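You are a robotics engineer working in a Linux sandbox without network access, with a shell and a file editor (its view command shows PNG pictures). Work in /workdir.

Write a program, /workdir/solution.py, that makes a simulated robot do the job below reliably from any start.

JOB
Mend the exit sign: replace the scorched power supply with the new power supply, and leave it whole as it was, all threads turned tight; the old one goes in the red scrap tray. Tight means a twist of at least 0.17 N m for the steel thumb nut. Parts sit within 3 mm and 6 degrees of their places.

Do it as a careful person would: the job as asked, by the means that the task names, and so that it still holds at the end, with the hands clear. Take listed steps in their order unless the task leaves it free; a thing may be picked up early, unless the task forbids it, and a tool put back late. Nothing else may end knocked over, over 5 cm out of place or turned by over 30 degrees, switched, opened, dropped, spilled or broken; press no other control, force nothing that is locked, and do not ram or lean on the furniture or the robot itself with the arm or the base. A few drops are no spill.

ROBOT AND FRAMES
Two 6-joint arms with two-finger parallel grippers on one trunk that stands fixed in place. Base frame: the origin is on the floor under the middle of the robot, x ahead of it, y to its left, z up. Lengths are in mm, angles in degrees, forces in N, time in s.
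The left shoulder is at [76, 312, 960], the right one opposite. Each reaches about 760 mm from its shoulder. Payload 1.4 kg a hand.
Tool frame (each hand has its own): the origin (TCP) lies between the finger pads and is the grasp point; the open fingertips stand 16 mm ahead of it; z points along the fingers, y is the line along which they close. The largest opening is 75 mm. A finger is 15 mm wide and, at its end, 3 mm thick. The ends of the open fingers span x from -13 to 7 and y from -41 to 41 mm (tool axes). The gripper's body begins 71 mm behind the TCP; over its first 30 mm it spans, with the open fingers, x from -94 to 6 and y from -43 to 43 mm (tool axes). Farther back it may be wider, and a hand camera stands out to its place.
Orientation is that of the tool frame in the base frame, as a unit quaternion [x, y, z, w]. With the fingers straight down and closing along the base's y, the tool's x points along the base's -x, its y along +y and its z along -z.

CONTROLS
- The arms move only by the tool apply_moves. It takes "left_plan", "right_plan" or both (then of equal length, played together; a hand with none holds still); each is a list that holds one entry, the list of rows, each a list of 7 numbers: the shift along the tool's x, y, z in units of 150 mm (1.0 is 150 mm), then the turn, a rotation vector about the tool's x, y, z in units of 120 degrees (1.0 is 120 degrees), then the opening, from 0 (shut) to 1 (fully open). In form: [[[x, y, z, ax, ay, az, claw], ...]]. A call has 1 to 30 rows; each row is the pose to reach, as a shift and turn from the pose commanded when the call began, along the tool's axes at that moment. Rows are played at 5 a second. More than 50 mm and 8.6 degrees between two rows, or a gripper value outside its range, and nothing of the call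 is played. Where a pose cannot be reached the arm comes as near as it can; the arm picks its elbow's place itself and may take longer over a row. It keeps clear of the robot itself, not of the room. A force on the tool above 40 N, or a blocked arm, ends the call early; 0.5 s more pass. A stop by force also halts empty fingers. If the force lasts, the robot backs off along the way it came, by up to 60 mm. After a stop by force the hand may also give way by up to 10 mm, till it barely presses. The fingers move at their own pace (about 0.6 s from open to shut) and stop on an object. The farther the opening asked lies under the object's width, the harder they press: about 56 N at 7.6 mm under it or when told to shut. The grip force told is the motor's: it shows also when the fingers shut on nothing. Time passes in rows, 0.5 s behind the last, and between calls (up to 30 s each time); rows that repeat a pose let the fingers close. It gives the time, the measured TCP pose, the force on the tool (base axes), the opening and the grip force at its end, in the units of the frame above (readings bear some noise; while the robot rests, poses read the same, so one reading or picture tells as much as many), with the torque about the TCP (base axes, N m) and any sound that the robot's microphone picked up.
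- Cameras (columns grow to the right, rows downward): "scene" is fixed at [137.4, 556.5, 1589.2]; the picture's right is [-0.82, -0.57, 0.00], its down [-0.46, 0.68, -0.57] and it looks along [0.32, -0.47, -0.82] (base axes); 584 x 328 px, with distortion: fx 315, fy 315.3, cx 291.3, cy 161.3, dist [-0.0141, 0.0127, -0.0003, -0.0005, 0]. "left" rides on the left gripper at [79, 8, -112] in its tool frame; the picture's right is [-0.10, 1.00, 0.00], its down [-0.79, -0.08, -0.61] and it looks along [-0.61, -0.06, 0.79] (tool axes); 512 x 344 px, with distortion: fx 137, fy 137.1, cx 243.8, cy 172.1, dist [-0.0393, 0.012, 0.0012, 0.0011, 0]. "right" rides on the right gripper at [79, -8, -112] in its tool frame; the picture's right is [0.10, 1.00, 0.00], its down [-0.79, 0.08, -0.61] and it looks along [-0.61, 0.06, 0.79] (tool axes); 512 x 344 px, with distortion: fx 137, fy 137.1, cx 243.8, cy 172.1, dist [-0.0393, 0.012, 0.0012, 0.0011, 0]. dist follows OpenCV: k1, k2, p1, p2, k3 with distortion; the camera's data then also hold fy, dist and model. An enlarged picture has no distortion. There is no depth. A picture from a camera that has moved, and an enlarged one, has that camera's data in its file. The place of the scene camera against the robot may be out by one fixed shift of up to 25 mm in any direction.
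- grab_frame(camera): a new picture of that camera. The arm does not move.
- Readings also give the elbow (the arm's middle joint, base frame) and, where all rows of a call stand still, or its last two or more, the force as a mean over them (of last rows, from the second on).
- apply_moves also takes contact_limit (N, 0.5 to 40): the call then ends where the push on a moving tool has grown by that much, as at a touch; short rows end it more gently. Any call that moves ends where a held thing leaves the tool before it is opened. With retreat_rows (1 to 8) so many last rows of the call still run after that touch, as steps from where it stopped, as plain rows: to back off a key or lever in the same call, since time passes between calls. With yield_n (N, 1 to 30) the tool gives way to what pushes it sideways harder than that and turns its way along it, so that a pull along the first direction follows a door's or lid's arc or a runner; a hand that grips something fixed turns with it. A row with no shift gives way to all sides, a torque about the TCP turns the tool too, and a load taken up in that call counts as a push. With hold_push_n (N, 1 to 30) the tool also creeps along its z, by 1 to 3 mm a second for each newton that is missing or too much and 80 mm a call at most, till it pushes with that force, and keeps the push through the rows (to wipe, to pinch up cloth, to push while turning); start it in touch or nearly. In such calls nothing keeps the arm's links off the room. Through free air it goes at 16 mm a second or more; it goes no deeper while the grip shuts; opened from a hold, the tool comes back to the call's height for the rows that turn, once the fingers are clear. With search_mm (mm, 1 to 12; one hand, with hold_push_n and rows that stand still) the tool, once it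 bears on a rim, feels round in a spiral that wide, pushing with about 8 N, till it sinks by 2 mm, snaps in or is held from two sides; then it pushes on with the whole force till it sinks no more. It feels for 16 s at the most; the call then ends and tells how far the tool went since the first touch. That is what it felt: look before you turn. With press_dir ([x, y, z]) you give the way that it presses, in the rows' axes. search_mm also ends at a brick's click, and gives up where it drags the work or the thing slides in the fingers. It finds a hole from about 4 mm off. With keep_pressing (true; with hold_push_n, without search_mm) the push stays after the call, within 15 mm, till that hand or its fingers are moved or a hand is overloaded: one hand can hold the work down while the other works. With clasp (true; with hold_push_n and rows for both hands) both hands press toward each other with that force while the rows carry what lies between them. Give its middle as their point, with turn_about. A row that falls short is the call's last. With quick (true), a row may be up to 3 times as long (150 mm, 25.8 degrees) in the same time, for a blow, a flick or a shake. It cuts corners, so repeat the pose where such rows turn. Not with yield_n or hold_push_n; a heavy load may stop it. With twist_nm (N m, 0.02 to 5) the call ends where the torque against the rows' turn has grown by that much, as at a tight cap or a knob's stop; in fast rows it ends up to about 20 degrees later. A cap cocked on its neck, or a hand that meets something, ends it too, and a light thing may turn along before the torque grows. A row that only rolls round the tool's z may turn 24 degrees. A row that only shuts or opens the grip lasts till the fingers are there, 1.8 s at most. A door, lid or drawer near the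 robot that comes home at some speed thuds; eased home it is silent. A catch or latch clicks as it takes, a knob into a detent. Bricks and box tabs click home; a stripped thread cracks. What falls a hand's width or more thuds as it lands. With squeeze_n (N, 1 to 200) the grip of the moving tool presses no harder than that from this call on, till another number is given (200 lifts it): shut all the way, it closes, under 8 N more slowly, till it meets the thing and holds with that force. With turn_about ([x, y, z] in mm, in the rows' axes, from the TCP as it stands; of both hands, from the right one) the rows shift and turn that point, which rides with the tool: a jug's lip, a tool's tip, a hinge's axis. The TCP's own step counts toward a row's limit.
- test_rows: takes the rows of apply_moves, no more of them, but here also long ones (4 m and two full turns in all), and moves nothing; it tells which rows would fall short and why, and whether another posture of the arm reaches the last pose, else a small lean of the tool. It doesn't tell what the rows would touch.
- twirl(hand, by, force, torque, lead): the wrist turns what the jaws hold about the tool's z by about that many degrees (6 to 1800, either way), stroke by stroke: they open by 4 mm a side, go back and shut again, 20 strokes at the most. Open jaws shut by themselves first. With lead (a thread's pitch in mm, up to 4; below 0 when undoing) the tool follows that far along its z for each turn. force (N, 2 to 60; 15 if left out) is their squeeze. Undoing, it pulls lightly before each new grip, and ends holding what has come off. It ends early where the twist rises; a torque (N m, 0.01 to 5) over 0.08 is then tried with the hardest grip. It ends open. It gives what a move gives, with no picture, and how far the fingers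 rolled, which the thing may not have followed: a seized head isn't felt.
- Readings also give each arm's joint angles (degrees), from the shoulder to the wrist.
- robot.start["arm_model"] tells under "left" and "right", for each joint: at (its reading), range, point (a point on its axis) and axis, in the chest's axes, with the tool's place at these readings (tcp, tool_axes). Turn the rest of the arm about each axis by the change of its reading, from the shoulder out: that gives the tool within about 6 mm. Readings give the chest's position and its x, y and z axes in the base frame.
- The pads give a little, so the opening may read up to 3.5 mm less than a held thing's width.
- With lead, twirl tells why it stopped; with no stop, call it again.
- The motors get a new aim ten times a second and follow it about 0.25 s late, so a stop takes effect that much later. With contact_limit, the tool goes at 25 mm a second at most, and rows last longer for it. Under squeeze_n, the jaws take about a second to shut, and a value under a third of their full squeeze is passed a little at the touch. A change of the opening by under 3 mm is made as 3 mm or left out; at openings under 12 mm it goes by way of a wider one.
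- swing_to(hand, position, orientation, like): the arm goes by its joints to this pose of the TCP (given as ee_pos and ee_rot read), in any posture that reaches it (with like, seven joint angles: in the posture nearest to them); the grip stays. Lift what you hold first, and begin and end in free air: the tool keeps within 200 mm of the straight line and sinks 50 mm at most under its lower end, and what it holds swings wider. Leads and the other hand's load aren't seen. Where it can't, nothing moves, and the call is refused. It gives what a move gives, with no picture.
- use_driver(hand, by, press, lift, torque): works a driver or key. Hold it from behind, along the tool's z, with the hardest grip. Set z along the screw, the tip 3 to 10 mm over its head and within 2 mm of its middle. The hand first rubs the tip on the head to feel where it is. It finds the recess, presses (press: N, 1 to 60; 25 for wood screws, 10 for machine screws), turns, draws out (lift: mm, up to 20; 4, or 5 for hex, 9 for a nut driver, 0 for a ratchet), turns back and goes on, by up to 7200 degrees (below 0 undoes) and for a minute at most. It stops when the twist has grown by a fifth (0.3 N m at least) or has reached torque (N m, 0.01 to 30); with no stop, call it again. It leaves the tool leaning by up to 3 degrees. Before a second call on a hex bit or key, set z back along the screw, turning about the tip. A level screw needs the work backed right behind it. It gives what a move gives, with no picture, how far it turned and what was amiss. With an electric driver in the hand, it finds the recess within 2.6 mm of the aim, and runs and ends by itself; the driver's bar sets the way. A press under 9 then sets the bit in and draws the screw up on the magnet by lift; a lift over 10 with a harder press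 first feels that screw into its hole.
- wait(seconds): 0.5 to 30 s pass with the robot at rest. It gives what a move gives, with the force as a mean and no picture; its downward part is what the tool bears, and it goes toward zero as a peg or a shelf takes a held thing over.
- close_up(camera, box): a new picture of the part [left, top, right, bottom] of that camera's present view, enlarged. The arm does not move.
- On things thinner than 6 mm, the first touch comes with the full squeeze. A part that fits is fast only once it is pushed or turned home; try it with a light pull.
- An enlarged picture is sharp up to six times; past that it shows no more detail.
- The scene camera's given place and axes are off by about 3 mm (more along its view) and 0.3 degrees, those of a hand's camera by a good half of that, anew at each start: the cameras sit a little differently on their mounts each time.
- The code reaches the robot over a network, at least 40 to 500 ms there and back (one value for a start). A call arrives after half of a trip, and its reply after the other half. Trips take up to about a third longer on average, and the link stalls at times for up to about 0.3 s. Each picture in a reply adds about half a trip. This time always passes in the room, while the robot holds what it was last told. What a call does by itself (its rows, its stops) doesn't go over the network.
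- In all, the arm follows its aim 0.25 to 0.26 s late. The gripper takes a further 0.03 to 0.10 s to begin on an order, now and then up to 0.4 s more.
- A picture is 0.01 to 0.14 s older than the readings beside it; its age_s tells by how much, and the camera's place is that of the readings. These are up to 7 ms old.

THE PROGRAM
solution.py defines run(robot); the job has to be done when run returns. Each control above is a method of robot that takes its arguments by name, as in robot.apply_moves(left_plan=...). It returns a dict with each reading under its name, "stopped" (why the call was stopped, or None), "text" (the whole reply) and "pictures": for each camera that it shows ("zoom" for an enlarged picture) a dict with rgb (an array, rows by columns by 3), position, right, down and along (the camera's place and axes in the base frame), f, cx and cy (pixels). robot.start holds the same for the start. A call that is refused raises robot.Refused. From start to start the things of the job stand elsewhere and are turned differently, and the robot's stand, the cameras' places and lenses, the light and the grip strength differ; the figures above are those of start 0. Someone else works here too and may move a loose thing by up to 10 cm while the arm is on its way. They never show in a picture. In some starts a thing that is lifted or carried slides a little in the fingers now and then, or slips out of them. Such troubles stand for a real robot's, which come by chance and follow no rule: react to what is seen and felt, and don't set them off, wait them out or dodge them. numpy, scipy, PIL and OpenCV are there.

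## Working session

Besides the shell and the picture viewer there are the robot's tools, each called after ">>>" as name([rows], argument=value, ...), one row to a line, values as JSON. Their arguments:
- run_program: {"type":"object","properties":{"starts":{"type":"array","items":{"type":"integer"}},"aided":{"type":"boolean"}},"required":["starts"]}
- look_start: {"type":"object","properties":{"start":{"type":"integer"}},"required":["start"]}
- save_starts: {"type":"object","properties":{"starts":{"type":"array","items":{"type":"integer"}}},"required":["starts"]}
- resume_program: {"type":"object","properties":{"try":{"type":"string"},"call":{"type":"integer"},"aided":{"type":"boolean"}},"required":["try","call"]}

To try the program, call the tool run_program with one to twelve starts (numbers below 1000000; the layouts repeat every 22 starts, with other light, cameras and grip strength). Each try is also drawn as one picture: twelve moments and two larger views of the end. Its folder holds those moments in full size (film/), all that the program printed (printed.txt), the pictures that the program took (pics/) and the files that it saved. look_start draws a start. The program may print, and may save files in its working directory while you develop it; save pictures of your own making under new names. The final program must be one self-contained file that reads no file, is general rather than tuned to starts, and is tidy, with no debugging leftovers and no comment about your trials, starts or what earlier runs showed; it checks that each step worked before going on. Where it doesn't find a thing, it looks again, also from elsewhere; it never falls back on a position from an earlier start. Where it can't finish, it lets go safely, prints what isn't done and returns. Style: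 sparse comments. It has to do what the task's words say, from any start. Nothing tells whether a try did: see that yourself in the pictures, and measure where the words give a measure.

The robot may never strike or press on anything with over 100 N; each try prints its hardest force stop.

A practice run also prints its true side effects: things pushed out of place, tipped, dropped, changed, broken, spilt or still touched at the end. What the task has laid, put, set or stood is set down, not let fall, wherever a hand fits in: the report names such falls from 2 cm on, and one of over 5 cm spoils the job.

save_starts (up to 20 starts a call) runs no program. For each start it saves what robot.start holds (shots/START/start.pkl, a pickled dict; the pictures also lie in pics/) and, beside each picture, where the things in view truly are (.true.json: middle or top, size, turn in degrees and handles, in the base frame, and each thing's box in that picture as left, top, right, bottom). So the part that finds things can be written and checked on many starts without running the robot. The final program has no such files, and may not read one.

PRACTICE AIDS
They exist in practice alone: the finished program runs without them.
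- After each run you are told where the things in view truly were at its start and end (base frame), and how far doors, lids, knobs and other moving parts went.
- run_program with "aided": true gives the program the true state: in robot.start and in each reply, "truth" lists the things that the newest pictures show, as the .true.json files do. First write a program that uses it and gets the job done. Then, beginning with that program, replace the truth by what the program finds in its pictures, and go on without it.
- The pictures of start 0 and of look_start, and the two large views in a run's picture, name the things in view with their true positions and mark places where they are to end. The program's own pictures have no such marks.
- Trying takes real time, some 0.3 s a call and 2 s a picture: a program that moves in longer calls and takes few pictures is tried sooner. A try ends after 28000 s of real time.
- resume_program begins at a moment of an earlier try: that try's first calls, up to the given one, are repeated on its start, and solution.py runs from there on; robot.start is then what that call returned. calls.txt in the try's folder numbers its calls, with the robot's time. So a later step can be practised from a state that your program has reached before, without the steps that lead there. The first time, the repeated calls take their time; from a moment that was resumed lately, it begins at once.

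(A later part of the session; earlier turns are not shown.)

```bash
cd /workdir && cat src/g_job.py
```

```text
# ---------------------------------------------------------------- the job

RETRIES = 7
VANTAGES = ((60, -150, 200), (290, -110, 200), (170, -50, 260))
SQUEEZE, HOOD_SQUEEZE = 40, 30
# The mean twist reading (N m) that leaves a nut over 0.17 N m, the wrist's friction allowed for.
TIGHT = 0.25


class Job(Planner):
    def lookout(self, arm, target, place=(320, 250, 1020)):
        """Joint angles from which a hand, out of the other's way, looks at a point."""
        place = np.array(place) * (1, -arm.side, 1)
        way = apply(inv(arm.stand), target) - place
        nearer = max(norm(way[:2]) - 450, 0)
        pitch = np.clip(bearing((80 - way[2], 110 + norm(way[:2]) - nearer)) - 18, 15, 38)
        place, yaw = place + nearer * unit(way * (1, 1, 0)), np.clip(bearing(way), -60, 60) - 90
        tools = np.array([arm.stand @ hand(place - (0, 0, 8 * k), yaw, pitch + 3 * k) for k in range(8)])
        return arm.solve(tools[(arm.strain(tools) + 2 * np.arange(8)).argmin()])

    def withdraw(self, arm, *others_goal):
        """Takes a hand to its lookout, which is the farther out the farther the other hand comes over."""
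        other = self.other(arm)
        over = max(other.overreach(T) for T in (other.tool, *others_goal))
        q = self.lookout(arm, (170 * arm.side, -20, 0))
        q[0] -= 0 if over < 70 else 24 if over < 160 else 48
        for _ in range(8):
            if arm.hull(arm.forward(q)[0], gripper_points(75))[:, 0].max() > arm.walls[0] - 22:
                q[0] += 8
        if np.abs(q - arm.q).max() > 4:
            self.travel(arm, arm.forward(q)[0])

    def withdraw_all(self, arms):
        for arm in sorted(arms, key=lambda arm: -arm.overreach(arm.tool)):
            self.withdraw(arm)
        for arm in arms:
            self.look(arm)

    def approach(self, arm, goal):
        self.withdraw(self.other(arm), goal)
        self.travel(arm, goal)

    def travel(self, arm, goal):
        if not arm.in_step:
            with contextlib.suppress(Trouble):
                arm.swing(arm.q)
        arm.correction = np.eye(4)
        arm.follow(self.route(arm, goal))
        dbg("arrived", gap(arm.tool, goal))  #DEV
        if norm(gap(arm.tool, goal) * (1, 1, 1, 3, 3, 3)) > 24:
            arm.in_step = False
            raise Trouble(f"the {arm.name} hand has not got to its place")

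    def get_bearings(self):
        for arm in self.arms:
            arm.set_base(np.eye(4))
            arm.swing(self.lookout(arm, (550, 0, 750)))
        for arm in self.arms:
            self.calibrate(arm)
            for y in (-300, 300, 0, None):
                if self.find_sign(arm):
                    break
                if y is None:
                    raise Trouble(f"the {arm.name} hand's camera does not show the sign")
                arm.swing(self.lookout(arm, (600, y, 750), (350, 220, 1000)))
        self.survey()
        self.make_room()

    def survey(self):
        """Looks over the whole bench from both sides, and for whatever is missing."""
        free = [arm for arm in self.arms if not self.held(arm)]
        self.withdraw_all(free)
        views = [(arm, arm.picture(FLOOR_POINTS)) for arm in free]
        for part in self.parts:
            if not (part.found or self.find(part, views)):
                self.search(part, free)
        self.chart([picture for _, picture in views])
        dump_chart(self, "survey")  #DEV

    def search(self, part, arms):
        """Looks for a part from other places than the lookouts."""
        for (x, y, z), arm in itertools.product(VANTAGES, arms):
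            tools = np.array([hand((arm.side * x, y, z), yaw * arm.side, pitch)
                              for yaw in (15, 40, -10) for pitch in (25, 40)])
            with contextlib.suppress(Trouble):
                self.approach(arm, tools[arm.strain(tools).argmin()])
                self.look(arm)
                if self.find(part, [(arm, arm.picture(FLOOR_POINTS))]):
                    return
        raise Trouble(f"the {part.name} is not to be seen")

    def recover(self):
        """Takes stock after a step has failed: frees the hands that carry nothing and looks round."""
        for arm in self.arms:
            arm.take(arm.call("wait", seconds=0.5))
            arm.in_step = False
            for part in self.held(arm):
                if not part.fits(arm.width):
                    part.give_to(None)
                    part.found = False
            if not self.held(arm) and arm.opening == 0:
                arm.grip(min(arm.width + 12, 75))
        self.survey()

    def attempt(self, step, *arguments):
        self.failed_holds = []
        for tries_left in range(RETRIES, -1, -1):
            try:
                if tries_left < RETRIES and self.bare.any():
                    self.recover()
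                return step(*arguments)
            except (Trouble, ValueError):
                dbg("TROUBLE", why())  #DEV
                if not tries_left:
                    raise

    def make_room(self):
        self.reserved = []
        for part, goals in ((self.new, self.home_of), (self.hood, self.spots), (self.old, self.spots_in_tray)):
            self.reserve(part, self.plan(part, goals(part), but=[*self.nuts, *self.clamps, self.hood, self.old]))

    def home_of(self, part):
        yaws = range(0, 360, 15) if part.solids is NUT else [0]
        return np.array([part.home @ turn(z=yaw) for yaw in yaws]), np.zeros(len(yaws))

    def spot(self, arm, part, within):
        """Looks at a part at rest from a hand that is near it."""
        picture = self.look(arm, apply(part.T, part.points * 1.2))
        lean = 0.3 + tilt_of(part.T) // 4
        spread = (within, within, lean + (0.2 if picture.sure else 1.7), lean, lean, 0.1 if part.round else 5)
        if part.over_home(part.T) and picture.sure:
            spread = (1, 1, 3, 1, 1, 3)
            if part.solids is NUT:
                part.T, spread = shift(z=part.lift) @ part.home, (0.5, 0.6, 5, 0.3, 0.3, 0.1)
            elif part.lift < 4 and norm(gap(part.home, part.T)[3:]) < 8:
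                part.T, spread = part.home, (0.6, 0.6, 2, 1, 1, 3)
        ranges = (spread, within), (3 * np.array(spread), within + 8)
        if not (self.measure(part, [picture], *ranges)
                or self.measure(part, [arm.picture(apply(part.T, part.points * 1.3))], *ranges)):
            part.note_missing()
            raise Trouble(f"the {part.name} is not where it was")
        if self.read_label(part, picture):
            raise Trouble(f"the {part.name} lies the other way round")

    def reach(self, arm, part, grasp):
        """Brings the open fingers round a part."""
        arm.opening = part.opening
        top = max(part.rim - part.T[2, 3], 0) if part.over_home(part.T) else 0
        hover = shift(z=max(top, part.height) - part.grip_height + 26)
        self.approach(arm, hover @ part.T @ grasp)
        self.spot(arm, part, 12)
        arm.move(hover @ part.T @ grasp, part.T @ grasp)
        lead = np.zeros(3)
        for tries in range(8):
            self.spot(arm, part, 4)
            miss = gap(arm.tool, part.T @ grasp)[:3]
            dbg("reach", part.name, miss)  #DEV
            if norm(miss[:2]) < 3 and abs(miss[2]) < 2.5:
                return
            lead += np.clip(miss, -3, 3) * 0.4 * (tries > 0)
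            arm.move(pose(lead) @ part.T @ grasp)
        raise Trouble(f"the fingers do not get round the {part.name}")

    def check_hold(self, arm, part):
        if not part.fits(arm.width):
            if not (part.arm or part.is_home()):
                part.note_missing()
            raise Trouble(f"the {part.name} is not between the fingers")

    def take(self, arm, part, grasp):
        """Notes the part as held, squared up between the pads, and lifts it clear."""
        part.give_to(arm)
        part.missed_at = []
        part.place = as_pose(as_vector(part.place @ grasp) * (1, 1, 1, 0, 1, 0)) @ inv(grasp)
        part.place[1, 3] -= apply(part.place, (0, 0, part.grip_height))[1]
        free = max(part.rim * part.over_home(part.T), part.T[2, 3])
        # The soft arm pulls the harder the higher it aims.
        for beyond in (14, 28, 44, 62, 75):
            arm.rise(free + beyond - part.T[2, 3], pace=5)
            self.check_hold(arm, part)
            if part.T[2, 3] > free + 6:
                return
        part.give_to(None)
        raise Trouble(f"the {part.name} does not come loose")

    def pick(self, arm, part, grasp):
        self.reach(arm, part, grasp)
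        arm.grip(0, squeeze_n=HOOD_SQUEEZE if part is self.hood else SQUEEZE)
        self.check_hold(arm, part)
        self.take(arm, part, grasp)

    def inspect(self, part):
        """Finds where a held part sits between the fingers, where it may have slid or swung; False if not seen."""
        self.check_hold(part.arm, part)
        picture = self.look(part.arm, apply(part.T, part.points * 1.2))
        pads = part.arm.tool @ shift(z=10)
        slid = [((3, 1, 4, 1, 5, 1), 6, pads @ turn(y=swing) @ inv(pads) @ shift(z=-drop))
                for swing in (0, 10, -10) for drop in (0, 5, 10, 15) if drop < part.height - part.grip_height + 5]
        return self.measure(part, [picture], ((2, 0.5, 3, 0.7, 2.5, 0.7), 5), ((6, 1.5, 9, 3, 12, 3), 15), *slid[1:])

    def let_go(self, arm, part):
        part.give_to(None)
        top = max(part.T[2, 3] + part.height, part.rim * part.over_home(part.T))
        arm.move(shift(z=top + 32 - arm.tool[2, 3]) @ arm.tool, opening=part.opening)

    def set_down(self, part, place):
        arm = part.arm
        # The place stays barred if setting down there fails.
        self.reserved.append((None, Body(part.solids, place)))
        self.approach(arm, shift(z=38) @ place @ inv(part.place))
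        seen = self.inspect(part)
        if place[2, 3] > 1:
            before = self.tray.T
            self.spot(arm, self.tray, 12)
            place = level(self.tray.T) @ inv(level(before)) @ place
        arm.move(*[shift(z=z) @ place @ inv(part.place) for z in (30, 8, 4, 2, 0, -2, -4)])
        show(arm, f"down {gap(place, part.T)}")  #DEV
        self.check_hold(arm, part)
        if part.T[2, 3] > place[2, 3] + (6 if seen else 22):
            arm.rise(20)
            raise Trouble(f"the place for the {part.name} is not free")
        self.reserved.pop()
        T = level(part.T)
        self.let_go(arm, part)
        part.T = shift(z=place[2, 3] - T[2, 3]) @ T
        self.spot(arm, part, 6)

    def turn_over(self, part, place):
        """Lets a tipped part settle from a pose on its edge, and looks how it lies then."""
        arm = part.arm
        self.approach(arm, shift(z=30) @ place @ inv(part.place))
        self.look(arm)
        arm.move(*[shift(z=z) @ place @ inv(part.place) for z in (20, 0, -4)], pace=5)
        part.give_to(None)
        part.found = False
        arm.move(arm.tool @ shift(z=-35), shift(z=40) @ arm.tool @ shift(z=-45), opening=part.opening)
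        self.survey()

    def hand_over(self, part):
        """Rights a long part by passing it from one hand to the other, and sets it down."""
        giver, grasp, _ = self.plan(part, self.spots(part))[0]
        self.failed_holds.append((giver, grasp))
        self.pick(giver, part, grasp)
        self.inspect(part)
        taker, (place, grasp) = self.other(giver), self.meeting(part)
        self.approach(giver, place @ inv(part.place))
        self.travel(taker, part.T @ grasp @ BACK_OFF)
        taker.move(part.T @ grasp, opening=75)
        taker.grip(0, squeeze_n=HOOD_SQUEEZE)
        show(taker, f"handed {gap(taker.tool, part.T @ grasp)}")  #DEV
        if abs(taker.width - np.ptp(part.shape[0].corners[:, 1])) < 4:
            part.T = part.T @ lying(part.shape, part.lie)
            part.lay(UPRIGHT)
            part.give_to(taker)
        free = self.other(part.arm)
        free.move(free.tool @ BACK_OFF, opening=75)
        self.carry(part, self.spots)

    def feel_in(self, part, place):
        """Taps a part on its seat till it sinks, searching ever wider along the camera's line of sight."""
        arm = part.arm
        for tap in range(20):
            point, miss = part.T[:3, 3], gap(part.T, place)
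            arc = arm.slopes(point)[:3, 1]
            if tap and part.solids is NUT:
                # The nut rests on the stud, and that height tells best how far it is from the camera.
                arc = apply(part.T, (0, 0, part.height)) - (arm.tool @ arm.mount)[:3, 3]
            miss[:2] += (point[2] - part.rim) * arc[:2] / arc[2]
            miss[:2] += part.play * tap / 6 * np.sin(0.9 * tap) * unit(arm.tool[:2, 0])
            arm.tap(point, 0.7 * miss, max(part.rim, point[2] * (tap > 0)) + 2 + 2 * part.play, part.rim - 10)
            self.inspect(part)
            sunk = part.rim - part.T[2, 3]
            if sunk > min(0.5 * (part.rim - place[2, 3]), 4.5) + 1.5 * (part is self.hood):
                dbg("sunk", sunk, gap(part.T, place))  #DEV
                return
            dbg("tap", sunk, gap(part.T, place), tru(part))  #DEV
        raise Trouble(f"the {part.name} does not go into its seat")

    def snap_in(self, part):
        """Presses a part home till it snaps; between pushes it grips anew, as deep fingertips bear on the deck."""
        arm = part.arm
        for push in (10, 18, 0, 18, 24, 28):
            arm.press(part.T[:3, 3], push)
            show(arm, f"push {push} {gap(part.home, part.T)}")  #DEV
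            if "snap" in arm.heard:
                break
            if not push:
                pads = apply(inv(part.place), (0, 0, 10))
                part.place = part.place @ shift(z=pads[2] - part.grip_height - 2)
                arm.move(part.home @ inv(part.place), opening=part.opening)
                arm.grip(0)
        arm.press(part.T[:3, 3], 0)

    def seat(self, part, place):
        arm = part.arm
        arm.heard = ""
        self.approach(arm, shift(z=part.rim + 12 - place[2, 3]) @ place @ inv(part.place))
        if not self.inspect(part):
            raise Trouble(f"the {part.name} is not to be seen in the hand")
        arm.move(shift(z=part.rim + 5 - place[2, 3]) @ place @ inv(part.place))
        self.feel_in(part, place)
        for _ in range(5):
            arm.move(shift(z=(THREAD if part.solids is NUT else 0) - 3) @ place @ inv(part.place), pace=4)
            show(arm, f"down {gap(place, part.T)}")  #DEV
            if part.solids is not CLAMP or part.lift < 4:
                break
            # It binds on the stud: ease it and line it up again.
            arm.move(shift(z=part.lift + 6) @ place @ inv(part.place), pace=3)
            self.inspect(part)
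        if part is self.new:
            self.snap_in(part)
        self.let_go(arm, part)
        part.loose = part is self.new and "snap" not in arm.heard
        self.spot(arm, part, 4)
        dbg("seated", gap(part.home, part.T), tru(part))  #DEV

    def carry(self, part, goals):
        for arm, grasp, place in self.plan(part, goals(part)):
            self.failed_holds.append((arm, grasp))
            if not part.arm:
                self.pick(arm, part, grasp)
            if part.over_home(place):
                self.seat(part, place)
            elif tilt_of(place) > 30:
                self.turn_over(part, place)
            else:
                self.set_down(part, place)
            self.failed_holds.pop()
        self.reserved = [entry for entry in self.reserved if entry[0] is not part]

    def strokes(self, nut, way):
        """Turns a nut up (way 1) or down (way -1), in short pieces where it may get tight. Gives the arm after each."""
        def tools(yaws, above=0.0):
            # The fingertips keep off the clamp, which they would drag round.
            pads = apply(nut.T, (0, 0, nut.grip_height + max(2.5 - nut.lift, 0) + above))
            return [hand(pads, yaw, pitch) for yaw in yaws]

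        arm, pitch, yaws = self.stroke(nut)
        yaws = yaws[::way]
        outer = np.abs(yaws - 90 * np.sign(nut.home[0, 3])).argmin()
        self.reach(arm, nut, inv(nut.T) @ tools(yaws)[outer])
        arm.move(*tools(yaws[outer::-1]))
        # The first stroke down presses the nut into its thread; later ones make up for the hand's sag.
        lead = 1.5 * min(way, 0)
        for _ in range(int(4000 / np.ptp(yaws))):
            count = 3 if way < 0 and nut.lift < 1.6 else len(yaws)
            for piece in np.split(yaws[1:], range(count, len(yaws) - 1, count)):
                arm.move(*tools(piece, lead), opening=0, squeeze_n=SQUEEZE)
                self.check_hold(arm, nut)
                nut.T = shift(z=np.clip(nut.lift + way * len(piece) * STROKE_STEP / 360, 0, THREAD)) @ nut.home
                sag = gap(arm.tool, tools(piece)[-1])[2]
                dbg("stroke", arm.width, arm.twist, nut.lift, gap(tools(piece)[-1], arm.tool), tru(nut))  #DEV
                yield arm
            lead = np.clip(lead + 0.5 * sag, -3, 5)
            dbg("sag", lead, -sag)  #DEV
            arm.move(*tools(yaws[:0:-1], 4), *tools(yaws[:1]), opening=nut.width + 12)
        raise Trouble(f"the {nut.name} turns without end")

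    def unscrew(self, nut):
        for arm in self.strokes(nut, 1):
            if nut.lift > THREAD - 0.5:
                before = arm.tool
                arm.rise(9)
                if arm.tool[2, 3] - before[2, 3] > 5.5:
                    grasp = inv(nut.T) @ before
                    nut.T = arm.tool @ inv(grasp)
                    return self.take(arm, nut, grasp)
                arm.move(before)

    def screw_down(self, nut):
        """Turns a nut till the fingers keep slipping on it."""
        twists = collections.deque([0.0] * 6, 6)
        for arm in self.strokes(nut, -1):
            twists.append(arm.twist)
            if np.mean(twists) >= TIGHT:
                break
        dbg("tight", np.mean(twists), list(twists), arm.reply[arm.name + "_grasp_force"])  #DEV
        arm.press(nut.T[:3, 3], 0)
        self.let_go(arm, nut)
        if nut.lift > 0.6:
            self.spot(arm, nut, 6)
        dbg("screwed", gap(nut.home, nut.T), tru(nut))  #DEV
        if nut.lift > 2:
            raise Trouble(f"the {nut.name} is stuck above its seat")

    def take_off(self, part):
        if part.solids is NUT and part.is_home():
            self.unscrew(part)
        if part.arm or Body(BOARD[:1]).distance(apply(part.T, part.points) * (1, 1, 0) + (0, 0, 5)).min() < 3:
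            self.carry(part, self.spots)

    def scrap(self, part):
        def in_tray():
            return not part.arm and (np.abs(apply(inv(self.tray.T) @ part.T, part.points)) < (75, 58, 32)).all()

        if not in_tray():
            self.carry(part, self.spots_in_tray)
        if not in_tray():
            raise Trouble(f"the {part.name} does not lie in the tray")

    def put_in(self, part):
        if part.arm:
            self.carry(part, self.spots)
        for _ in range(2):
            if part.tipped and part is self.hood:
                self.hand_over(part)
            elif part.tipped:
                self.carry(part, self.spots_to_right)
        if not part.is_home() and not part.tipped:
            self.carry(part, self.home_of)
        if not part.is_home():
            raise Trouble(f"the {part.name} does not sit in its place")

    def straighten(self, clamp, nut):
        """Eases a nut, squares the clamp under it between the fingers and tightens the nut again."""
        nut.loose = True
        self.let_go(next(self.strokes(nut, 1)), nut)
        arm, grasp, _ = self.plan(clamp, self.home_of(clamp), but=[nut])[0]
        self.reach(arm, clamp, grasp)
        arm.move(clamp.home @ grasp, opening=0, squeeze_n=SQUEEZE)
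        self.let_go(arm, clamp)
        self.screw_down(nut)
        nut.loose = False

    def finish(self):
        for clamp, nut in zip(self.clamps, self.nuts):
            if nut.loose or not clamp.is_home():
                self.straighten(clamp, nut)
        self.withdraw_all(self.arms)
        for part in (self.hood, *self.clamps, *self.nuts):
            part.T = part.home
            pictures = [arm.picture(apply(part.T, part.points * 1.3)) for arm in self.arms]
            if not (self.measure(part, pictures, ((1, 1, 1, 1, 1, 3), 4)) and part.is_home()):
                raise Trouble(f"the {part.name} does not sit in its place")
            dbg("final", part.name, gap(part.home, part.T))  #DEV

    def steps(self):
        return [("find the sign, the new supply and the tray", self.get_bearings),
                *[(f"take off the {part.name}", self.take_off, part)
                  for part in (*self.nuts, *self.clamps[::-1], self.hood)],
                ("put the scorched supply in the tray", self.scrap, self.old),
                *[(f"put in the {part.name}", self.put_in, part) for part in (self.new, self.hood, *self.clamps)],
                *[(f"{verb} the {nut.name}", step, nut) for nut in self.nuts[::-1]
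                  for verb, step in (("put on", self.put_in), ("tighten", self.screw_down))],
                ("clear the hands and check the sign", self.finish)]

    def give_up(self):
        """Sets down what the hands hold, opens them and takes them out of the way."""
        for arm in self.arms:
            for part in self.held(arm):
                with contextlib.suppress(Trouble, ValueError):
                    self.carry(part, self.spots)
                with contextlib.suppress(Trouble):
                    if part.arm:
                        arm.rise(-headroom(apply(part.T, part.points), self.heights()), pace=4)
                part.give_to(None)
            with contextlib.suppress(Trouble):
                arm.grip(min(arm.width + 15, 75))
                self.withdraw(arm)


def run(robot):
    job = Job(robot)
    steps = job.steps()
    for done, (_, *step) in enumerate(steps):
        try:
            job.attempt(*step)
        except Exception as trouble:
            job.give_up()
            print(f"Stopped: {trouble}. Not done: " + "; ".join(name for name, *_ in steps[done:]) + ".")
            return
    print("The exit sign is mended.")
```

```bash
cd /workdir && cat src/d_arm.py src/f_plan.py
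```

```text
# ---------------------------------------------------------------- the arms

JOINTS = [0, 1, 3, 4, 5, 6]
# How far each joint trails its command: against its motion, and always. Its stiffness in N m per degree.
DRAG = np.array([0.2, 0.82, 0.5, 0.36, 0.3, 0.38])
DROOP = np.array([0.0, -0.15, 0.0, 0.0, 0.0, 0.0])
STIFFNESS = np.radians([70, 70, 70, 10, 10, 10])
# Spread of an arm's unknowns: joint offsets, pose of its base, sag of three joints, place of the tool.
ERROR_SPREAD = np.r_[2, 2, 3, 3.5, 3, 3, 50, 50, 30, 0.2, 0.2, 6, 0.6, 0.6, 0.6, 0.7, 0.7, 0.7]
GEAR_PLAY = np.array([0.14, 0.06, 0.08, 0.14, 0.14, 0.16])
TRUNK = Body([box(-300, 150, -420, 420, 850, 895, OTHER), box(-300, 120, -360, 360, 850, 1020, OTHER)])
# In the tool frame: where the last two axes meet, and the middles of the hand's bulky parts.
WRIST, WRIST_LINK = np.array([-44.5, 0, -166.5, 1]), 74.0
WRIST_MOTOR = Body([disc(0, 0, 32, 38, 98, FINGER, count=8)], turn(y=-90)).cloud(14)
BULGES = np.array([(79, 0, -112, 1), (-70, -25, -85, 1), (-70, 25, -85, 1), (-44, 0, -170, 1)])


class Trouble(Exception):
    """A step did not work out."""


class Arm:
    """One arm. Poses are the tool's true ones in the sign's frame, unless they are called nominal."""

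    def __init__(self, robot, name):
        self.robot, self.name, self.reply = robot, name, robot.start
        self.side = -1 if name == "left" else 1
        model = robot.start["arm_model"][name]
        chest = pose(robot.start["chest position"], np.transpose(robot.start["chest axes"]))
        self.zero = np.array(model["at"])[JOINTS]
        self.limits = np.array(model["range"])[JOINTS] + (2.0, -2.0)
        self.points = apply(chest, np.array(model["point"])[JOINTS])
        self.axes = unit(np.array(model["axis"])[JOINTS] @ chest[:3, :3].T)
        self.home = as_pose(as_vector(chest @ pose(model["tcp"], np.transpose(model["tool_axes"]))))
        upper, fore = unit(np.diff(self.points[1:4], axis=0))
        self.limits[2, 0] = self.zero[2] - np.degrees(np.arccos(upper @ fore)) + 14
        self.lens = Picture(robot.start["pictures"][name])
        self.mount = inv(self.read()) @ self.lens.T
        self.opening, self.in_step, self.heard = 75.0, False, ""
        self.walls = np.full(2, np.inf)
        self.take(robot.start)
        self.command, self.q_command = self.read(), self.q
        self.set_base(np.eye(4))

    def set_base(self, base):
        self.base, self.correction, self.sightings = base, np.eye(4), []
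        self.errors, self.doubt = np.zeros(len(ERROR_SPREAD)), np.diag(ERROR_SPREAD ** 2)

    def read(self):
        axes = Rotation.from_quat(self.reply[self.name + "_ee_rot"]).as_matrix()
        return pose(self.reply[self.name + "_ee_pos"], axes)

    @property
    def width(self):
        return self.reply[self.name + "_width"]

    @property
    def twist(self):
        return self.reply[self.name + "_wrist_torque"][2]

    @property
    def tool(self):
        return self.forward(self.q)[0] @ self.correction

    @property
    def stand(self):
        """The robot's base frame in the sign's frame."""
        return as_pose(self.errors[6:12]) @ self.base

    def overreach(self, T):
        """How far a pose lies on the other arm's side."""
        return self.side * apply(inv(self.stand), T[..., :3, 3])[..., 1]

    def gripper(self):
        return Body(gripper_solids(round(self.width, 1)), self.tool)

    def nominal(self, q):
        """The tool's pose in the base frame as the robot reckons it, and its Jacobian."""
        R, t, axes, points = np.eye(3), np.zeros(3), [], []
        for axis, point, angle in zip(self.axes, self.points, q - self.zero):
            axes.append(R @ axis)
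            points.append(R @ point + t)
            R = R @ rot(axis * angle)
            t = points[-1] - R @ point
        T = pose(t, R) @ self.home
        return T, np.vstack([np.radians(np.cross(axes, T[:3, 3] - points)).T, np.transpose(axes)])

    def forward(self, q, errors=None):
        e = self.errors if errors is None else errors
        q = q + e[:6]
        q[1:4] += e[12:15] * self.nominal(q)[1][2, 1:4] / 8
        T, J = self.nominal(q)
        base = as_pose(e[6:12]) @ self.base
        return base @ T @ pose(e[15:18]), (base[:3, :3] @ J.reshape(2, 3, 6)).reshape(6, 6)

    def link_angles(self, T):
        """The angles of the links, elbow up, for nominal poses."""
        wrist = (T @ WRIST)[..., :3] - self.points[0]
        out = unit(wrist * (1, 1, 0))
        side, up = np.cross((0, 0, 1), out), np.array([0, 0, 1])
        along = [(T[..., :3, 2] * axis).sum(-1) for axis in (out, side, -up)]
        pitch = np.arctan2(along[0], along[2])
        across = np.cos(pitch)[..., None] * out + np.sin(pitch)[..., None] * up
        shoulder = self.points[1] - self.points[0]
        r = norm(wrist[..., :2]) - WRIST_LINK * np.sin(pitch) - norm(shoulder[:2])
        h = wrist[..., 2] + WRIST_LINK * np.cos(pitch) - shoulder[2]
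        upper, fore = norm(np.diff(self.points[1:4], axis=0))
        bend = np.arccos(np.clip((r * r + h * h - upper ** 2 - fore ** 2) / (2 * upper * fore), -1, 1))
        lean = np.arctan2(r, h) - np.arctan2(fore * np.sin(bend), upper + fore * np.cos(bend))
        roll = np.arctan2((T[..., :3, 1] * across).sum(-1), -(T[..., :3, 0] * across).sum(-1))
        heading, sway = np.arctan2(out[..., 1], out[..., 0]), np.arcsin(np.clip(along[1], -1, 1))
        return np.degrees(np.stack([heading * self.side, lean, bend, -pitch - lean - bend,
                                    -sway * self.side, roll * self.side], -1))

    def hull(self, T, points):
        """Where the tool's points lie at a pose, and those of the wrist's motor, which does not roll with it."""
        roll = self.link_angles(inv(self.stand) @ T)[5] * self.side
        return apply(T, np.vstack([points, apply(pose(WRIST[:3]) @ turn(z=-roll), WRIST_MOTOR)]))

    def posture(self, T):
        """Joint angles for poses, to about a degree."""
        return self.zero + self.link_angles(inv(self.stand) @ T) - self.link_angles(self.home) - self.errors[:6]

    def solve(self, T):
        q = self.posture(T)
        for _ in range(8):
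            at, J = self.forward(q)
            miss = gap(at, T)
            if np.abs(miss).max() < 0.02:
                return q
            q = np.clip(q + np.linalg.solve(J.T @ J + 1e-4 * np.eye(6), J.T @ miss), *self.limits.T)
        raise Trouble(f"a pose is out of the {self.name} arm's reach")

    def leeway(self, T):
        """How much nearer to the trunk, the walls or the bench the hand's bulky parts might come at these poses."""
        bulges = np.swapaxes(T @ BULGES.T, -1, -2)[..., :3]
        to_trunk, to_walls = TRUNK.distance(apply(inv(self.stand), bulges)), (self.walls - bulges[..., :2]).min(-1)
        return np.where(bulges[..., 2] < 36, 0, np.minimum(to_trunk - 42, to_walls - 55)).min(-1)

    def strain(self, T):
        """Grows as poses near the joints' limits, the trunk or the walls; infinite where they can't be held."""
        q, free = self.posture(T), self.leeway(T)[..., None]
        room = np.concatenate([np.minimum(q - self.limits[:, 0], self.limits[:, 1] - q), free / 3], -1)
        return np.where(room.min(-1) < 2.5, np.inf, (np.maximum(14 - room, 0) ** 2).sum(-1) / 10)

    def spread(self):
        """How far the tool may be from where it is thought to be."""
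        at, J = self.forward(self.q)
        slope = np.column_stack([gap(at, self.forward(self.q, self.errors + 0.01 * d)[0]) / 0.01
                                 for d in np.eye(len(self.errors))])
        return 1.3 * np.sqrt(np.diag(slope @ self.doubt @ slope.T) + ((J * GEAR_PLAY) ** 2).sum(1))

    def learn(self, seen, covariance):
        """Refits the arm's errors to all the poses at which the tool has been seen."""
        J = self.forward(self.q)[1] * GEAR_PLAY
        whiten = inv(np.linalg.cholesky(J @ J.T + 6 * covariance + np.diag([0.05] * 3 + [0.003] * 3)))
        self.sightings = [s for s in self.sightings if np.abs(s[0] - self.q).max() > 5][-20:] + [(self.q, seen, whiten)]

        def residuals(e):
            misses = [W @ gap(self.forward(q, e)[0], T) for q, T, W in self.sightings]
            return np.concatenate(misses + [e / ERROR_SPREAD])

        for _ in range(3 if len(self.sightings) < 4 else 1):
            r = residuals(self.errors)
            slope = np.column_stack([(residuals(self.errors + 0.01 * d) - r) / 0.01 for d in np.eye(len(self.errors))])
            self.doubt = inv(slope.T @ slope)
            self.errors = self.errors - self.doubt @ slope.T @ r

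    def call(self, control, **arguments):
        try:
            return getattr(self.robot, control)(**arguments)
        except self.robot.Refused as refusal:
            raise Trouble(str(refusal))

    def take(self, reply):
        self.reply = reply
        self.heard += str(reply.get("heard") or "")
        angles = np.array(reply[self.name + "_joint angles"])[JOINTS]
        at, J = self.nominal(angles)
        weight = np.r_[3.0, 3.0, 3.0, 8.0, 8.0, 8.0]
        self.q = angles + np.linalg.lstsq(np.vstack([J * weight[:, None], 12 * np.eye(6)]),
                                          np.r_[gap(at, self.read()) * weight, np.zeros(6)], rcond=None)[0]

    def swing(self, q):
        """Goes by the joints, which also makes the robot's commanded pose known."""
        T = self.nominal(q)[0]
        self.take(self.call("swing_to", hand=self.name, position=T[:3, 3].tolist(), like=np.insert(q, 2, 0).tolist(),
                            orientation=Rotation.from_matrix(T[:3, :3]).as_quat().tolist()))
        self.settle(q)
        self.in_step = True

    def settle(self, q):
        """Notes what the robot is commanded to after a call that should have ended at q."""
        stop = self.reply["stopped"] or next((key for key in self.reply if "out of reach" in key), None)
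        self.q_command = self.q if stop else q
        self.command = self.nominal(self.q_command)[0]
        if stop:
            self.in_step = False
            raise Trouble(stop)

    def play(self, commands, opening=None, **options):
        """Sets the fingers, then sends joint commands as rows."""
        before = self.q_command
        poses = []
        if opening not in (None, self.opening):
            self.opening, poses = opening, [before]
        for q in commands:
            step = gap(self.nominal(before)[0], self.nominal(q)[0])
            count = int(np.ceil(max(norm(step[:3]) / 45, norm(step[3:]) / 8.2, 0.01)))
            poses += [before + (q - before) * k / count for k in range(1, count + 1)]
            before = q
        while poses:
            steps = [as_vector(inv(self.command) @ self.nominal(q)[0]) for q in poses[:30]]
            rows = [[*(step[:3] / 150).tolist(), *(step[3:] / 120).tolist(), float(self.opening / 75)]
                    for step in itertools.takewhile(lambda step: norm(step[3:]) < 170, steps)]
            self.take(self.call("apply_moves", **{self.name + "_plan": [rows]}, **options))
            self.settle(poses[len(rows) - 1])
            poses = poses[len(rows):]

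    def follow(self, path, **options):
        """Goes through joint angles, one row each, leading each joint by its drag and easing off at the end."""
        path = [self.q, *path]
        path[-1:] = [path[-1] + s * (path[-2] - path[-1]) for s in (0.4, 0.1, 0)]
        lead, commands = np.clip(self.q_command - self.q - DROOP, -DRAG, DRAG), []
        for before, q in zip(path, path[1:]):
            lead = np.clip(lead + 6 * (q - before), -DRAG, DRAG)
            commands.append(q + lead + DROOP)
        self.play(commands, **options)

    def trace(self, q, poses, pace):
        """Joint angles, row by row, on straight lines from q through the poses."""
        path = []
        for A, B in zip([self.forward(q)[0], *poses], poses):
            step = gap(A, B)
            count = int(max(norm(step[:3]) / pace, norm(step[3:]) / 7.5)) + 1
            path += [self.solve(pose(A[:3, 3] + s * step[:3], rot(s * step[3:]) @ A[:3, :3]))
                     for s in np.arange(1, count + 1) / count]
        return path

    def move(self, *poses, pace=8.0, **options):
        self.follow(self.trace(self.q, [T @ inv(self.correction) for T in poses], pace), **options)

    def rise(self, height, pace=8.0):
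        self.move(shift(z=height) @ self.tool, pace=pace)

    def slopes(self, point):
        """The Jacobian of a point that rides with the tool."""
        J = self.forward(self.q)[1]
        return np.vstack([J[:3] + np.radians(np.cross(J[3:].T, point - self.tool[:3, 3])).T, J[3:]])

    def tap(self, point, miss, high, low):
        """Hops by the shoulder up to one height and down to another, while the wrist makes up for a miss."""
        J, shoulder = self.slopes(point), np.eye(6)[1]
        aim = self.q_command + np.r_[0, 0, 0, np.linalg.solve(J[[0, 1, 5], 3:], miss[[0, 1, 5]])]
        aim[1] = self.q[1] + DROOP[1]
        up = [aim + shoulder * ((high - point[2]) / J[2, 1] - DRAG[1])] * 3
        self.play(up + [aim + shoulder * ((z - point[2]) / J[2, 1] + DRAG[1]) for z in np.linspace(high, low, 5)])

    def press(self, point, force):
        """Presses down (N) at a point that something holds still."""
        give = -force * np.degrees(self.slopes(point)[2]) / 1000 / STIFFNESS
        self.play(np.linspace(self.q_command, self.q + DROOP + give + DRAG * np.clip(3 * give, -1, 1), 5)[1:])

    def grip(self, opening, **options):
        self.play([], opening, **options)

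    def picture(self, points=None):
        """An undistorted picture from the hand's camera that frames those of the points that are in view."""
        size = self.lens.size
        self.lens.T = self.tool @ self.mount
        uv, zoom = np.array([(0, 0), size]), 1.0
        if points is not None and self.lens.shows(points, 0).any():
            points = points[self.lens.shows(points, 0)]
            uv, zoom = self.lens.project(points), np.clip(self.lens.pixel_size(points).mean() / 0.35, 2, 6)
        half = size / 2 * np.clip((np.ptp(uv, axis=0) / size).max() + 0.06, 1 / zoom, 0.95)
        centre = np.clip((uv.min(0) + uv.max(0)) / 2, half, size - half)
        frame = [int(round(v)) for v in (*(centre - half), *(centre + half))]
        picture = Picture(self.call("close_up", camera=self.name, box=frame)["pictures"]["zoom"])
        picture.T = self.lens.T
        return picture


# ---------------------------------------------------------------- planning

PITCHES = (5, 12, 20, 25, 30, 35, 40)
RIGHTING_PITCHES = (-30, -26, 5, 20, 30, 38, 42)
LEANS = (0, -7, 7, -14, 14, -21, 21, -28, 28)
REGRASP_COST = 8.0
STROKE_STEP = 7
BACK_OFF = shift(z=-70)


def headroom(points, heights):
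    return (points[..., 2] - heights[cells(points)]).min(-1)


class Planner(Bench):
    """Chooses hands, grips, places on the bench and ways between them."""

    def __init__(self, robot):
        super().__init__(robot)
        self.reserved, self.failed_holds = [], []

    def spots(self, part):
        """Free places on the bench for a part, and what speaks against each."""
        kept = [body for owner, body in self.reserved if owner is not part]
        bare = self.bare | (widen(relief([part], below=5), 9) > 0)
        room = depth_into(bare & (np.maximum(self.heights([part]), relief(kept, below=55)) == 0))
        middles = FLOOR[::4, ::4][room[::4, ::4] > part.width / 2 + 6]
        from_edge = middles[:, 1] - np.percentile(FLOOR[self.bare][:, 1], 0.5)
        unhandy = norm(middles - part.home[:3, 3]) / 60 + np.maximum(90 - from_edge, 0) / 9
        top, places, costs = part.points[part.points[:, 2] > part.height - 2], [], []
        for yaw in range(0, 360, 30 if part.round else 15):
            clear = room[cells(middles[:, None] + apply(turn(z=yaw), top))].min(1)
            places += [pose(middle) @ turn(z=yaw) for middle in middles[clear > 7]]
            costs += list((np.maximum(26 - clear, 0) ** 2 / 60 + unhandy)[clear > 7])
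        return np.reshape(places, (-1, 4, 4)), np.array(costs)

    def spots_in_tray(self, part):
        walls = widen(relief([self.tray]), 9)
        places = [level(self.tray.T) @ shift(x, y, TRAY_FLOOR) @ turn(z=yaw)
                  for x in (-24, -12, 0, 12, 24) for y in (-40, -20, 0, 20, 40) for yaw in range(0, 360, 15)]
        places = np.array([T for T in places if headroom(apply(T, part.points), walls) > -3])
        return places, norm(places[:, :2, 3] - self.tray.T[:2, 3]) / 15

    def spots_to_right(self, part):
        """Poses just over the bench in which a tipped part is turned back so far that it settles on its next face."""
        places, costs = self.spots(part)
        back = turn(*-np.clip(part.lie[:2], (-60, -68), (60, 68))) @ shift(z=-part.height / 2)
        return places @ shift(z=(10 if part.lie[0] else 3) - apply(back, part.points)[:, 2].min()) @ back, 2 * costs

    def crowding(self, part, but=()):
        """A function that tells how near an arm's hand at a pose, open for the part, comes to other things."""
        heights = self.heights([part, *but])
        near = widen(heights, (part.opening - part.width) / 8)
        far = (3, widen(heights, 9)), (3, widen(self.berth, 15)), (20, self.berth), (12, widen(self.clutter, 6))
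        points = gripper_points(part.opening)
        margin = np.r_[np.clip(-points[:, 2] / 5, 0, 10), np.full(len(WRIST_MOTOR), 10)][:, None] * (0, 0, 1)

        def cost(arm, tool):
            at = arm.hull(tool, points)
            if headroom(at - margin / 3, near) < 0:
                return np.inf
            return sum(toll for toll, widened in far if headroom(at - margin, widened) < 0)
        return cost

    def plan(self, part, goals, but=()):
        """The cheapest way to one of the goals, as legs (arm, grasp, place), with a rest on the bench if need be."""
        # Where room is short, the fingers open less and at last grip nearer to the part's end.
        for slack, stretch in ((22, 1), (8, 1), (8, 1.3), (8, 1.6)):
            part.opening, alongs = min(round(part.width) + slack, 75), stretch * np.array(part.grip_places)
            cost, legs = self.cheapest(part, alongs, *goals, np.zeros((0, 4, 4)), np.zeros(0), but)
            if cost > REGRASP_COST + 2:
                cost, legs = self.cheapest(part, alongs, *goals, *self.spots(part), but)
            if legs:
                dbg("plan", part.name, cost, slack, [(a.name, g[:3, 3].round(), round(180 - tilt_of(g)), p[:2, 3].round(), round(yaw_of(p)), round(bearing(-(p @ g)[:, 1]))) for a, g, p in legs])  #DEV
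                return legs
        self.reserved = []
        raise Trouble(f"there is no way to move the {part.name}")

    def cheapest(self, part, alongs, goals, goal_costs, spots, spot_costs, but):
        def effort(arm, tools):
            to_sign = -tools[:, :2, 3] / np.maximum(norm(tools[:, :2, 3]), 100)[:, None]
            strain = arm.strain(tools) + arm.strain(shift(z=max(part.rim - part.home[2, 3], 30) + 12) @ tools)
            averted = norm(to_sign) + (to_sign * unit(tools[:, :2, 0])).sum(1)
            return strain / 2 + 2 * averted + np.maximum(arm.overreach(tools) - 80, 0) / 40

        places, crowding = np.concatenate([[part.T], goals, spots]), self.crowding(part, but)
        holds, table = [], []
        yaws, pitches = range(0, 360, 30) if part.round else (-90, 90), RIGHTING_PITCHES if part.tipped else PITCHES
        for arm, yaw, pitch, (k, along) in itertools.product(self.arms, yaws, pitches, enumerate(alongs)):
            # A part may be picked with the hand leaning sideways, but is not seated from such a grip.
            grasps = np.array([turn(z=yaw) @ hand((0, -along, part.grip_height), 0, pitch, lean) for lean in LEANS])
            picks = effort(arm, part.T @ grasps) + np.abs(LEANS) * (3 if part.is_home() else 1.5)
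            picks += [crowding(arm, tool) if np.isfinite(pick) else 0 for pick, tool in zip(picks, part.T @ grasps)]
            for lean in {0, picks.argmin()}:
                grasp = grasps[lean]
                from_failed = np.array([norm(gap(failed, grasp)) for one, failed in self.failed_holds if one is arm])
                awkward = (pitch - 20) ** 2 / 150 + k / 2 + abs(LEANS[lean]) + 5 * np.exp(-from_failed / 40).sum()
                holds.append((arm, grasp))
                table.append(effort(arm, places @ grasp) + awkward)
                if lean and any(part.over_home(goal) for goal in goals[:1]):
                    table[-1][1:1 + len(goals)] = np.inf
        table, checked = np.array(table), set()
        if part.arm:
            holds.append((part.arm, inv(part.place)))
            table = np.vstack([table, effort(part.arm, places @ inv(part.place))])
            table[:-1, 0], table[-1, 0] = np.inf, 0
            checked.add((len(holds) - 1, 0))
        while True:
            leave, arrive = table[:, 0], table[:, 1:1 + len(goals)] + goal_costs
            finish = arrive.min(1, initial=np.inf)
            first, second = (table[:, 1 + len(goals):] + end[:, None] for end in (leave, finish))
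            direct, relay = leave + finish, first.min(0) + second.min(0) + spot_costs + REGRASP_COST
            cost, last, legs = relay.min(initial=direct.min()), direct.argmin(), []
            if np.isinf(cost):
                return cost, legs
            if cost < direct.min():
                spot = relay.argmin()
                last, legs = second[:, spot].argmin(), [(first[:, spot].argmin(), 1 + len(goals) + spot)]
            legs.append((last, 1 + arrive[last].argmin()))
            unchecked = {(legs[0][0], 0), (last, legs[0][1]), *legs} - checked
            if not unchecked:
                return cost, [(*holds[hold], places[place]) for hold, place in legs]
            for hold, place in unchecked:
                table[hold, place] += crowding(holds[hold][0], places[place] @ holds[hold][1])
            checked |= unchecked

    def reserve(self, part, legs):
        """Keeps the room free that these legs will need."""
        start = part.T
        for _, grasp, place in legs:
            hands = [Body(gripper_solids(part.opening), T @ grasp) for T in (start, place)]
            self.reserved += [(part, body) for body in (Body(part.solids, place), *hands)]
            start = place

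    def meeting(self, part):
        """A pose in the air for a tipped part that one hand holds, and a grasp on its top for the other hand."""
        def effort(arm, tools):
            return arm.strain(tools) + arm.strain(tools @ BACK_OFF) + np.maximum(arm.overreach(tools), 0) / 20

        giver, taker, held = part.arm, self.other(part.arm), inv(part.place)
        crowding, heights = self.crowding(part), widen(self.heights(), 24)
        middles = np.array([shift(x, y, z) for x in range(-300, 101, 80) for y in (-120, -60) for z in (140, 210)])
        turns = np.array([turn(z=yaw) @ turn(y=slope) @ turn(roll) for yaw in range(0, 360, 18)
                          for slope in range(-72, 73, 18) for roll in range(-126, 127, 18)])
        places = (middles[:, None] @ turns).reshape(-1, 4, 4)
        places = places[np.isfinite(giver.strain(places @ held))]
        pads = -20 * np.sign(held[0, 3]), 0, part.upright_grip[0]
        grasps = [lying(part.shape, part.lie) @ hand(pads, yaw, pitch) for yaw in (-90, 90) for pitch in (5, 20, 28)]
        costs = effort(giver, places @ held) + [effort(taker, places @ grasp) for grasp in grasps]
        costs += (places[:, 2, 3] - places[:, 1, 3]) / 60
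        for hold, k in zip(*np.unravel_index(costs.argsort(None)[:np.isfinite(costs).sum()], costs.shape)):
            hands = (giver, places[k] @ held), (taker, places[k] @ grasps[hold])
            crowded = any(crowding(arm, T) for arm, tool in hands for T in (tool, tool @ BACK_OFF))
            if not crowded and headroom(apply(places[k], part.points), heights) > 20:
                dbg("meeting", costs[hold, k], places[k][:3, 3], places[k][:3, 0], [arm.posture(tool).round() for arm, tool in hands])  #DEV
                return places[k], grasps[hold]
        raise Trouble(f"there is no way to right the {part.name}")

    def stroke(self, nut):
        """The arm, the pitch and the yaws of the hand that give the longest easy stroke on a nut."""
        crowding, yaws = self.crowding(nut), np.arange(-140, 141, STROKE_STEP)
        point, best = apply(nut.home, (0, 0, nut.grip_height)), (np.inf,)
        for arm, pitch in itertools.product(self.arms, PITCHES):
            tools = np.array([hand(point, yaw, pitch) for yaw in yaws])
            costs = np.maximum(arm.strain(tools), arm.strain(shift(z=30) @ tools))
            costs += [crowding(arm, tool) for tool in tools]
            costs += (pitch - 20) ** 2 / 300 + np.abs(yaws - 45 * np.sign(point[0])) / 100 - 8
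            for a, b in itertools.combinations(range(len(yaws) + 1), 2):
                if 5 < b - a <= 22 and costs[a:b].sum() < best[0]:
                    best = costs[a:b].sum(), arm, pitch, yaws[a:b]
        if np.isinf(best[0]):
            raise Trouble("no hand can turn the thumb nut")
        dbg("stroke", best[0], best[1].name, best[2], best[3][[0, -1]])  #DEV
        return best[1:]

    def route(self, arm, goal):
        """Joint angles up, across and down to a pose: as low as clears everything, round by the front if need be."""
        def clear(tools, close):
            return all(arm.leeway(T) > -close / 10 and headroom(arm.hull(T, points), maps[close]) > 9 for T in tools)

        # Height maps with ever less margin, by what it costs to pass that close.
        wide = widen(self.heights(), 12)
        maps = {0: np.maximum(wide, widen(self.berth, 33)), 100: np.maximum(wide, widen(self.berth, 15)), 200: wide,
                400: np.maximum(np.minimum(wide, STUD_TOP + 3), self.clutter)}
        loads = [apply(part.place, part.points) for part in self.held(arm)]
        points = np.vstack([gripper_points(round(max(arm.width, arm.opening))), *loads])
        ends, rises = [arm.forward(arm.q)[0], goal], np.arange(0, 300, 8)
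        _, front, low = np.minimum(*ends)[:3, 3]
        within_reach = [max(rises * np.isfinite(arm.strain([shift(z=rise) for rise in rises] @ T))) for T in ends]
        # Each way: its cost, how far back and how high it runs, how far it may rise over its ends, how close it passes.
        ways = [(rise + detour + slant + close, front + aside, low + rise, lifts, close)
                for rise in rises for close in maps for detour, aside in ((0, np.inf), (60, 0), (80, -50), (100, -100))
                for slant, lifts in ((0, [300, 300]), (20, within_reach), (30, [24, 24]))]
        for _, y, z, lifts, close in sorted(ways):
            over = [shift(z=np.clip(z - T[2, 3], 0, lift)) @ T for T, lift in zip(ends, lifts)]
            stops = [over[0], *[shift(0, y - T[1, 3], max(z - T[2, 3], 0)) @ T for T in ends if T[1, 3] > y], over[1]]
            if not clear(stops, close):
                continue
            with contextlib.suppress(Trouble):
                up = over[:1] if over[0][2, 3] > ends[0][2, 3] else []
                across = [arm.solve(up[0]) if up else arm.q]
                for A, B in zip(stops, stops[1:]):
                    count = 2 * int(norm(gap(A, B) * (1, 1, 1, 3, 3, 3)) / 22) + 3
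                    across += list(np.linspace(across[-1], arm.solve(B), count)[1:])
                if clear((arm.forward(q)[0] for q in across), close):
                    dbg("route", y, z, lifts, close)  #DEV
                    return arm.trace(arm.q, up, 12) + across[::2] + arm.trace(across[-1], [goal], 12)
        raise Trouble(f"the {arm.name} hand's way is blocked")
```

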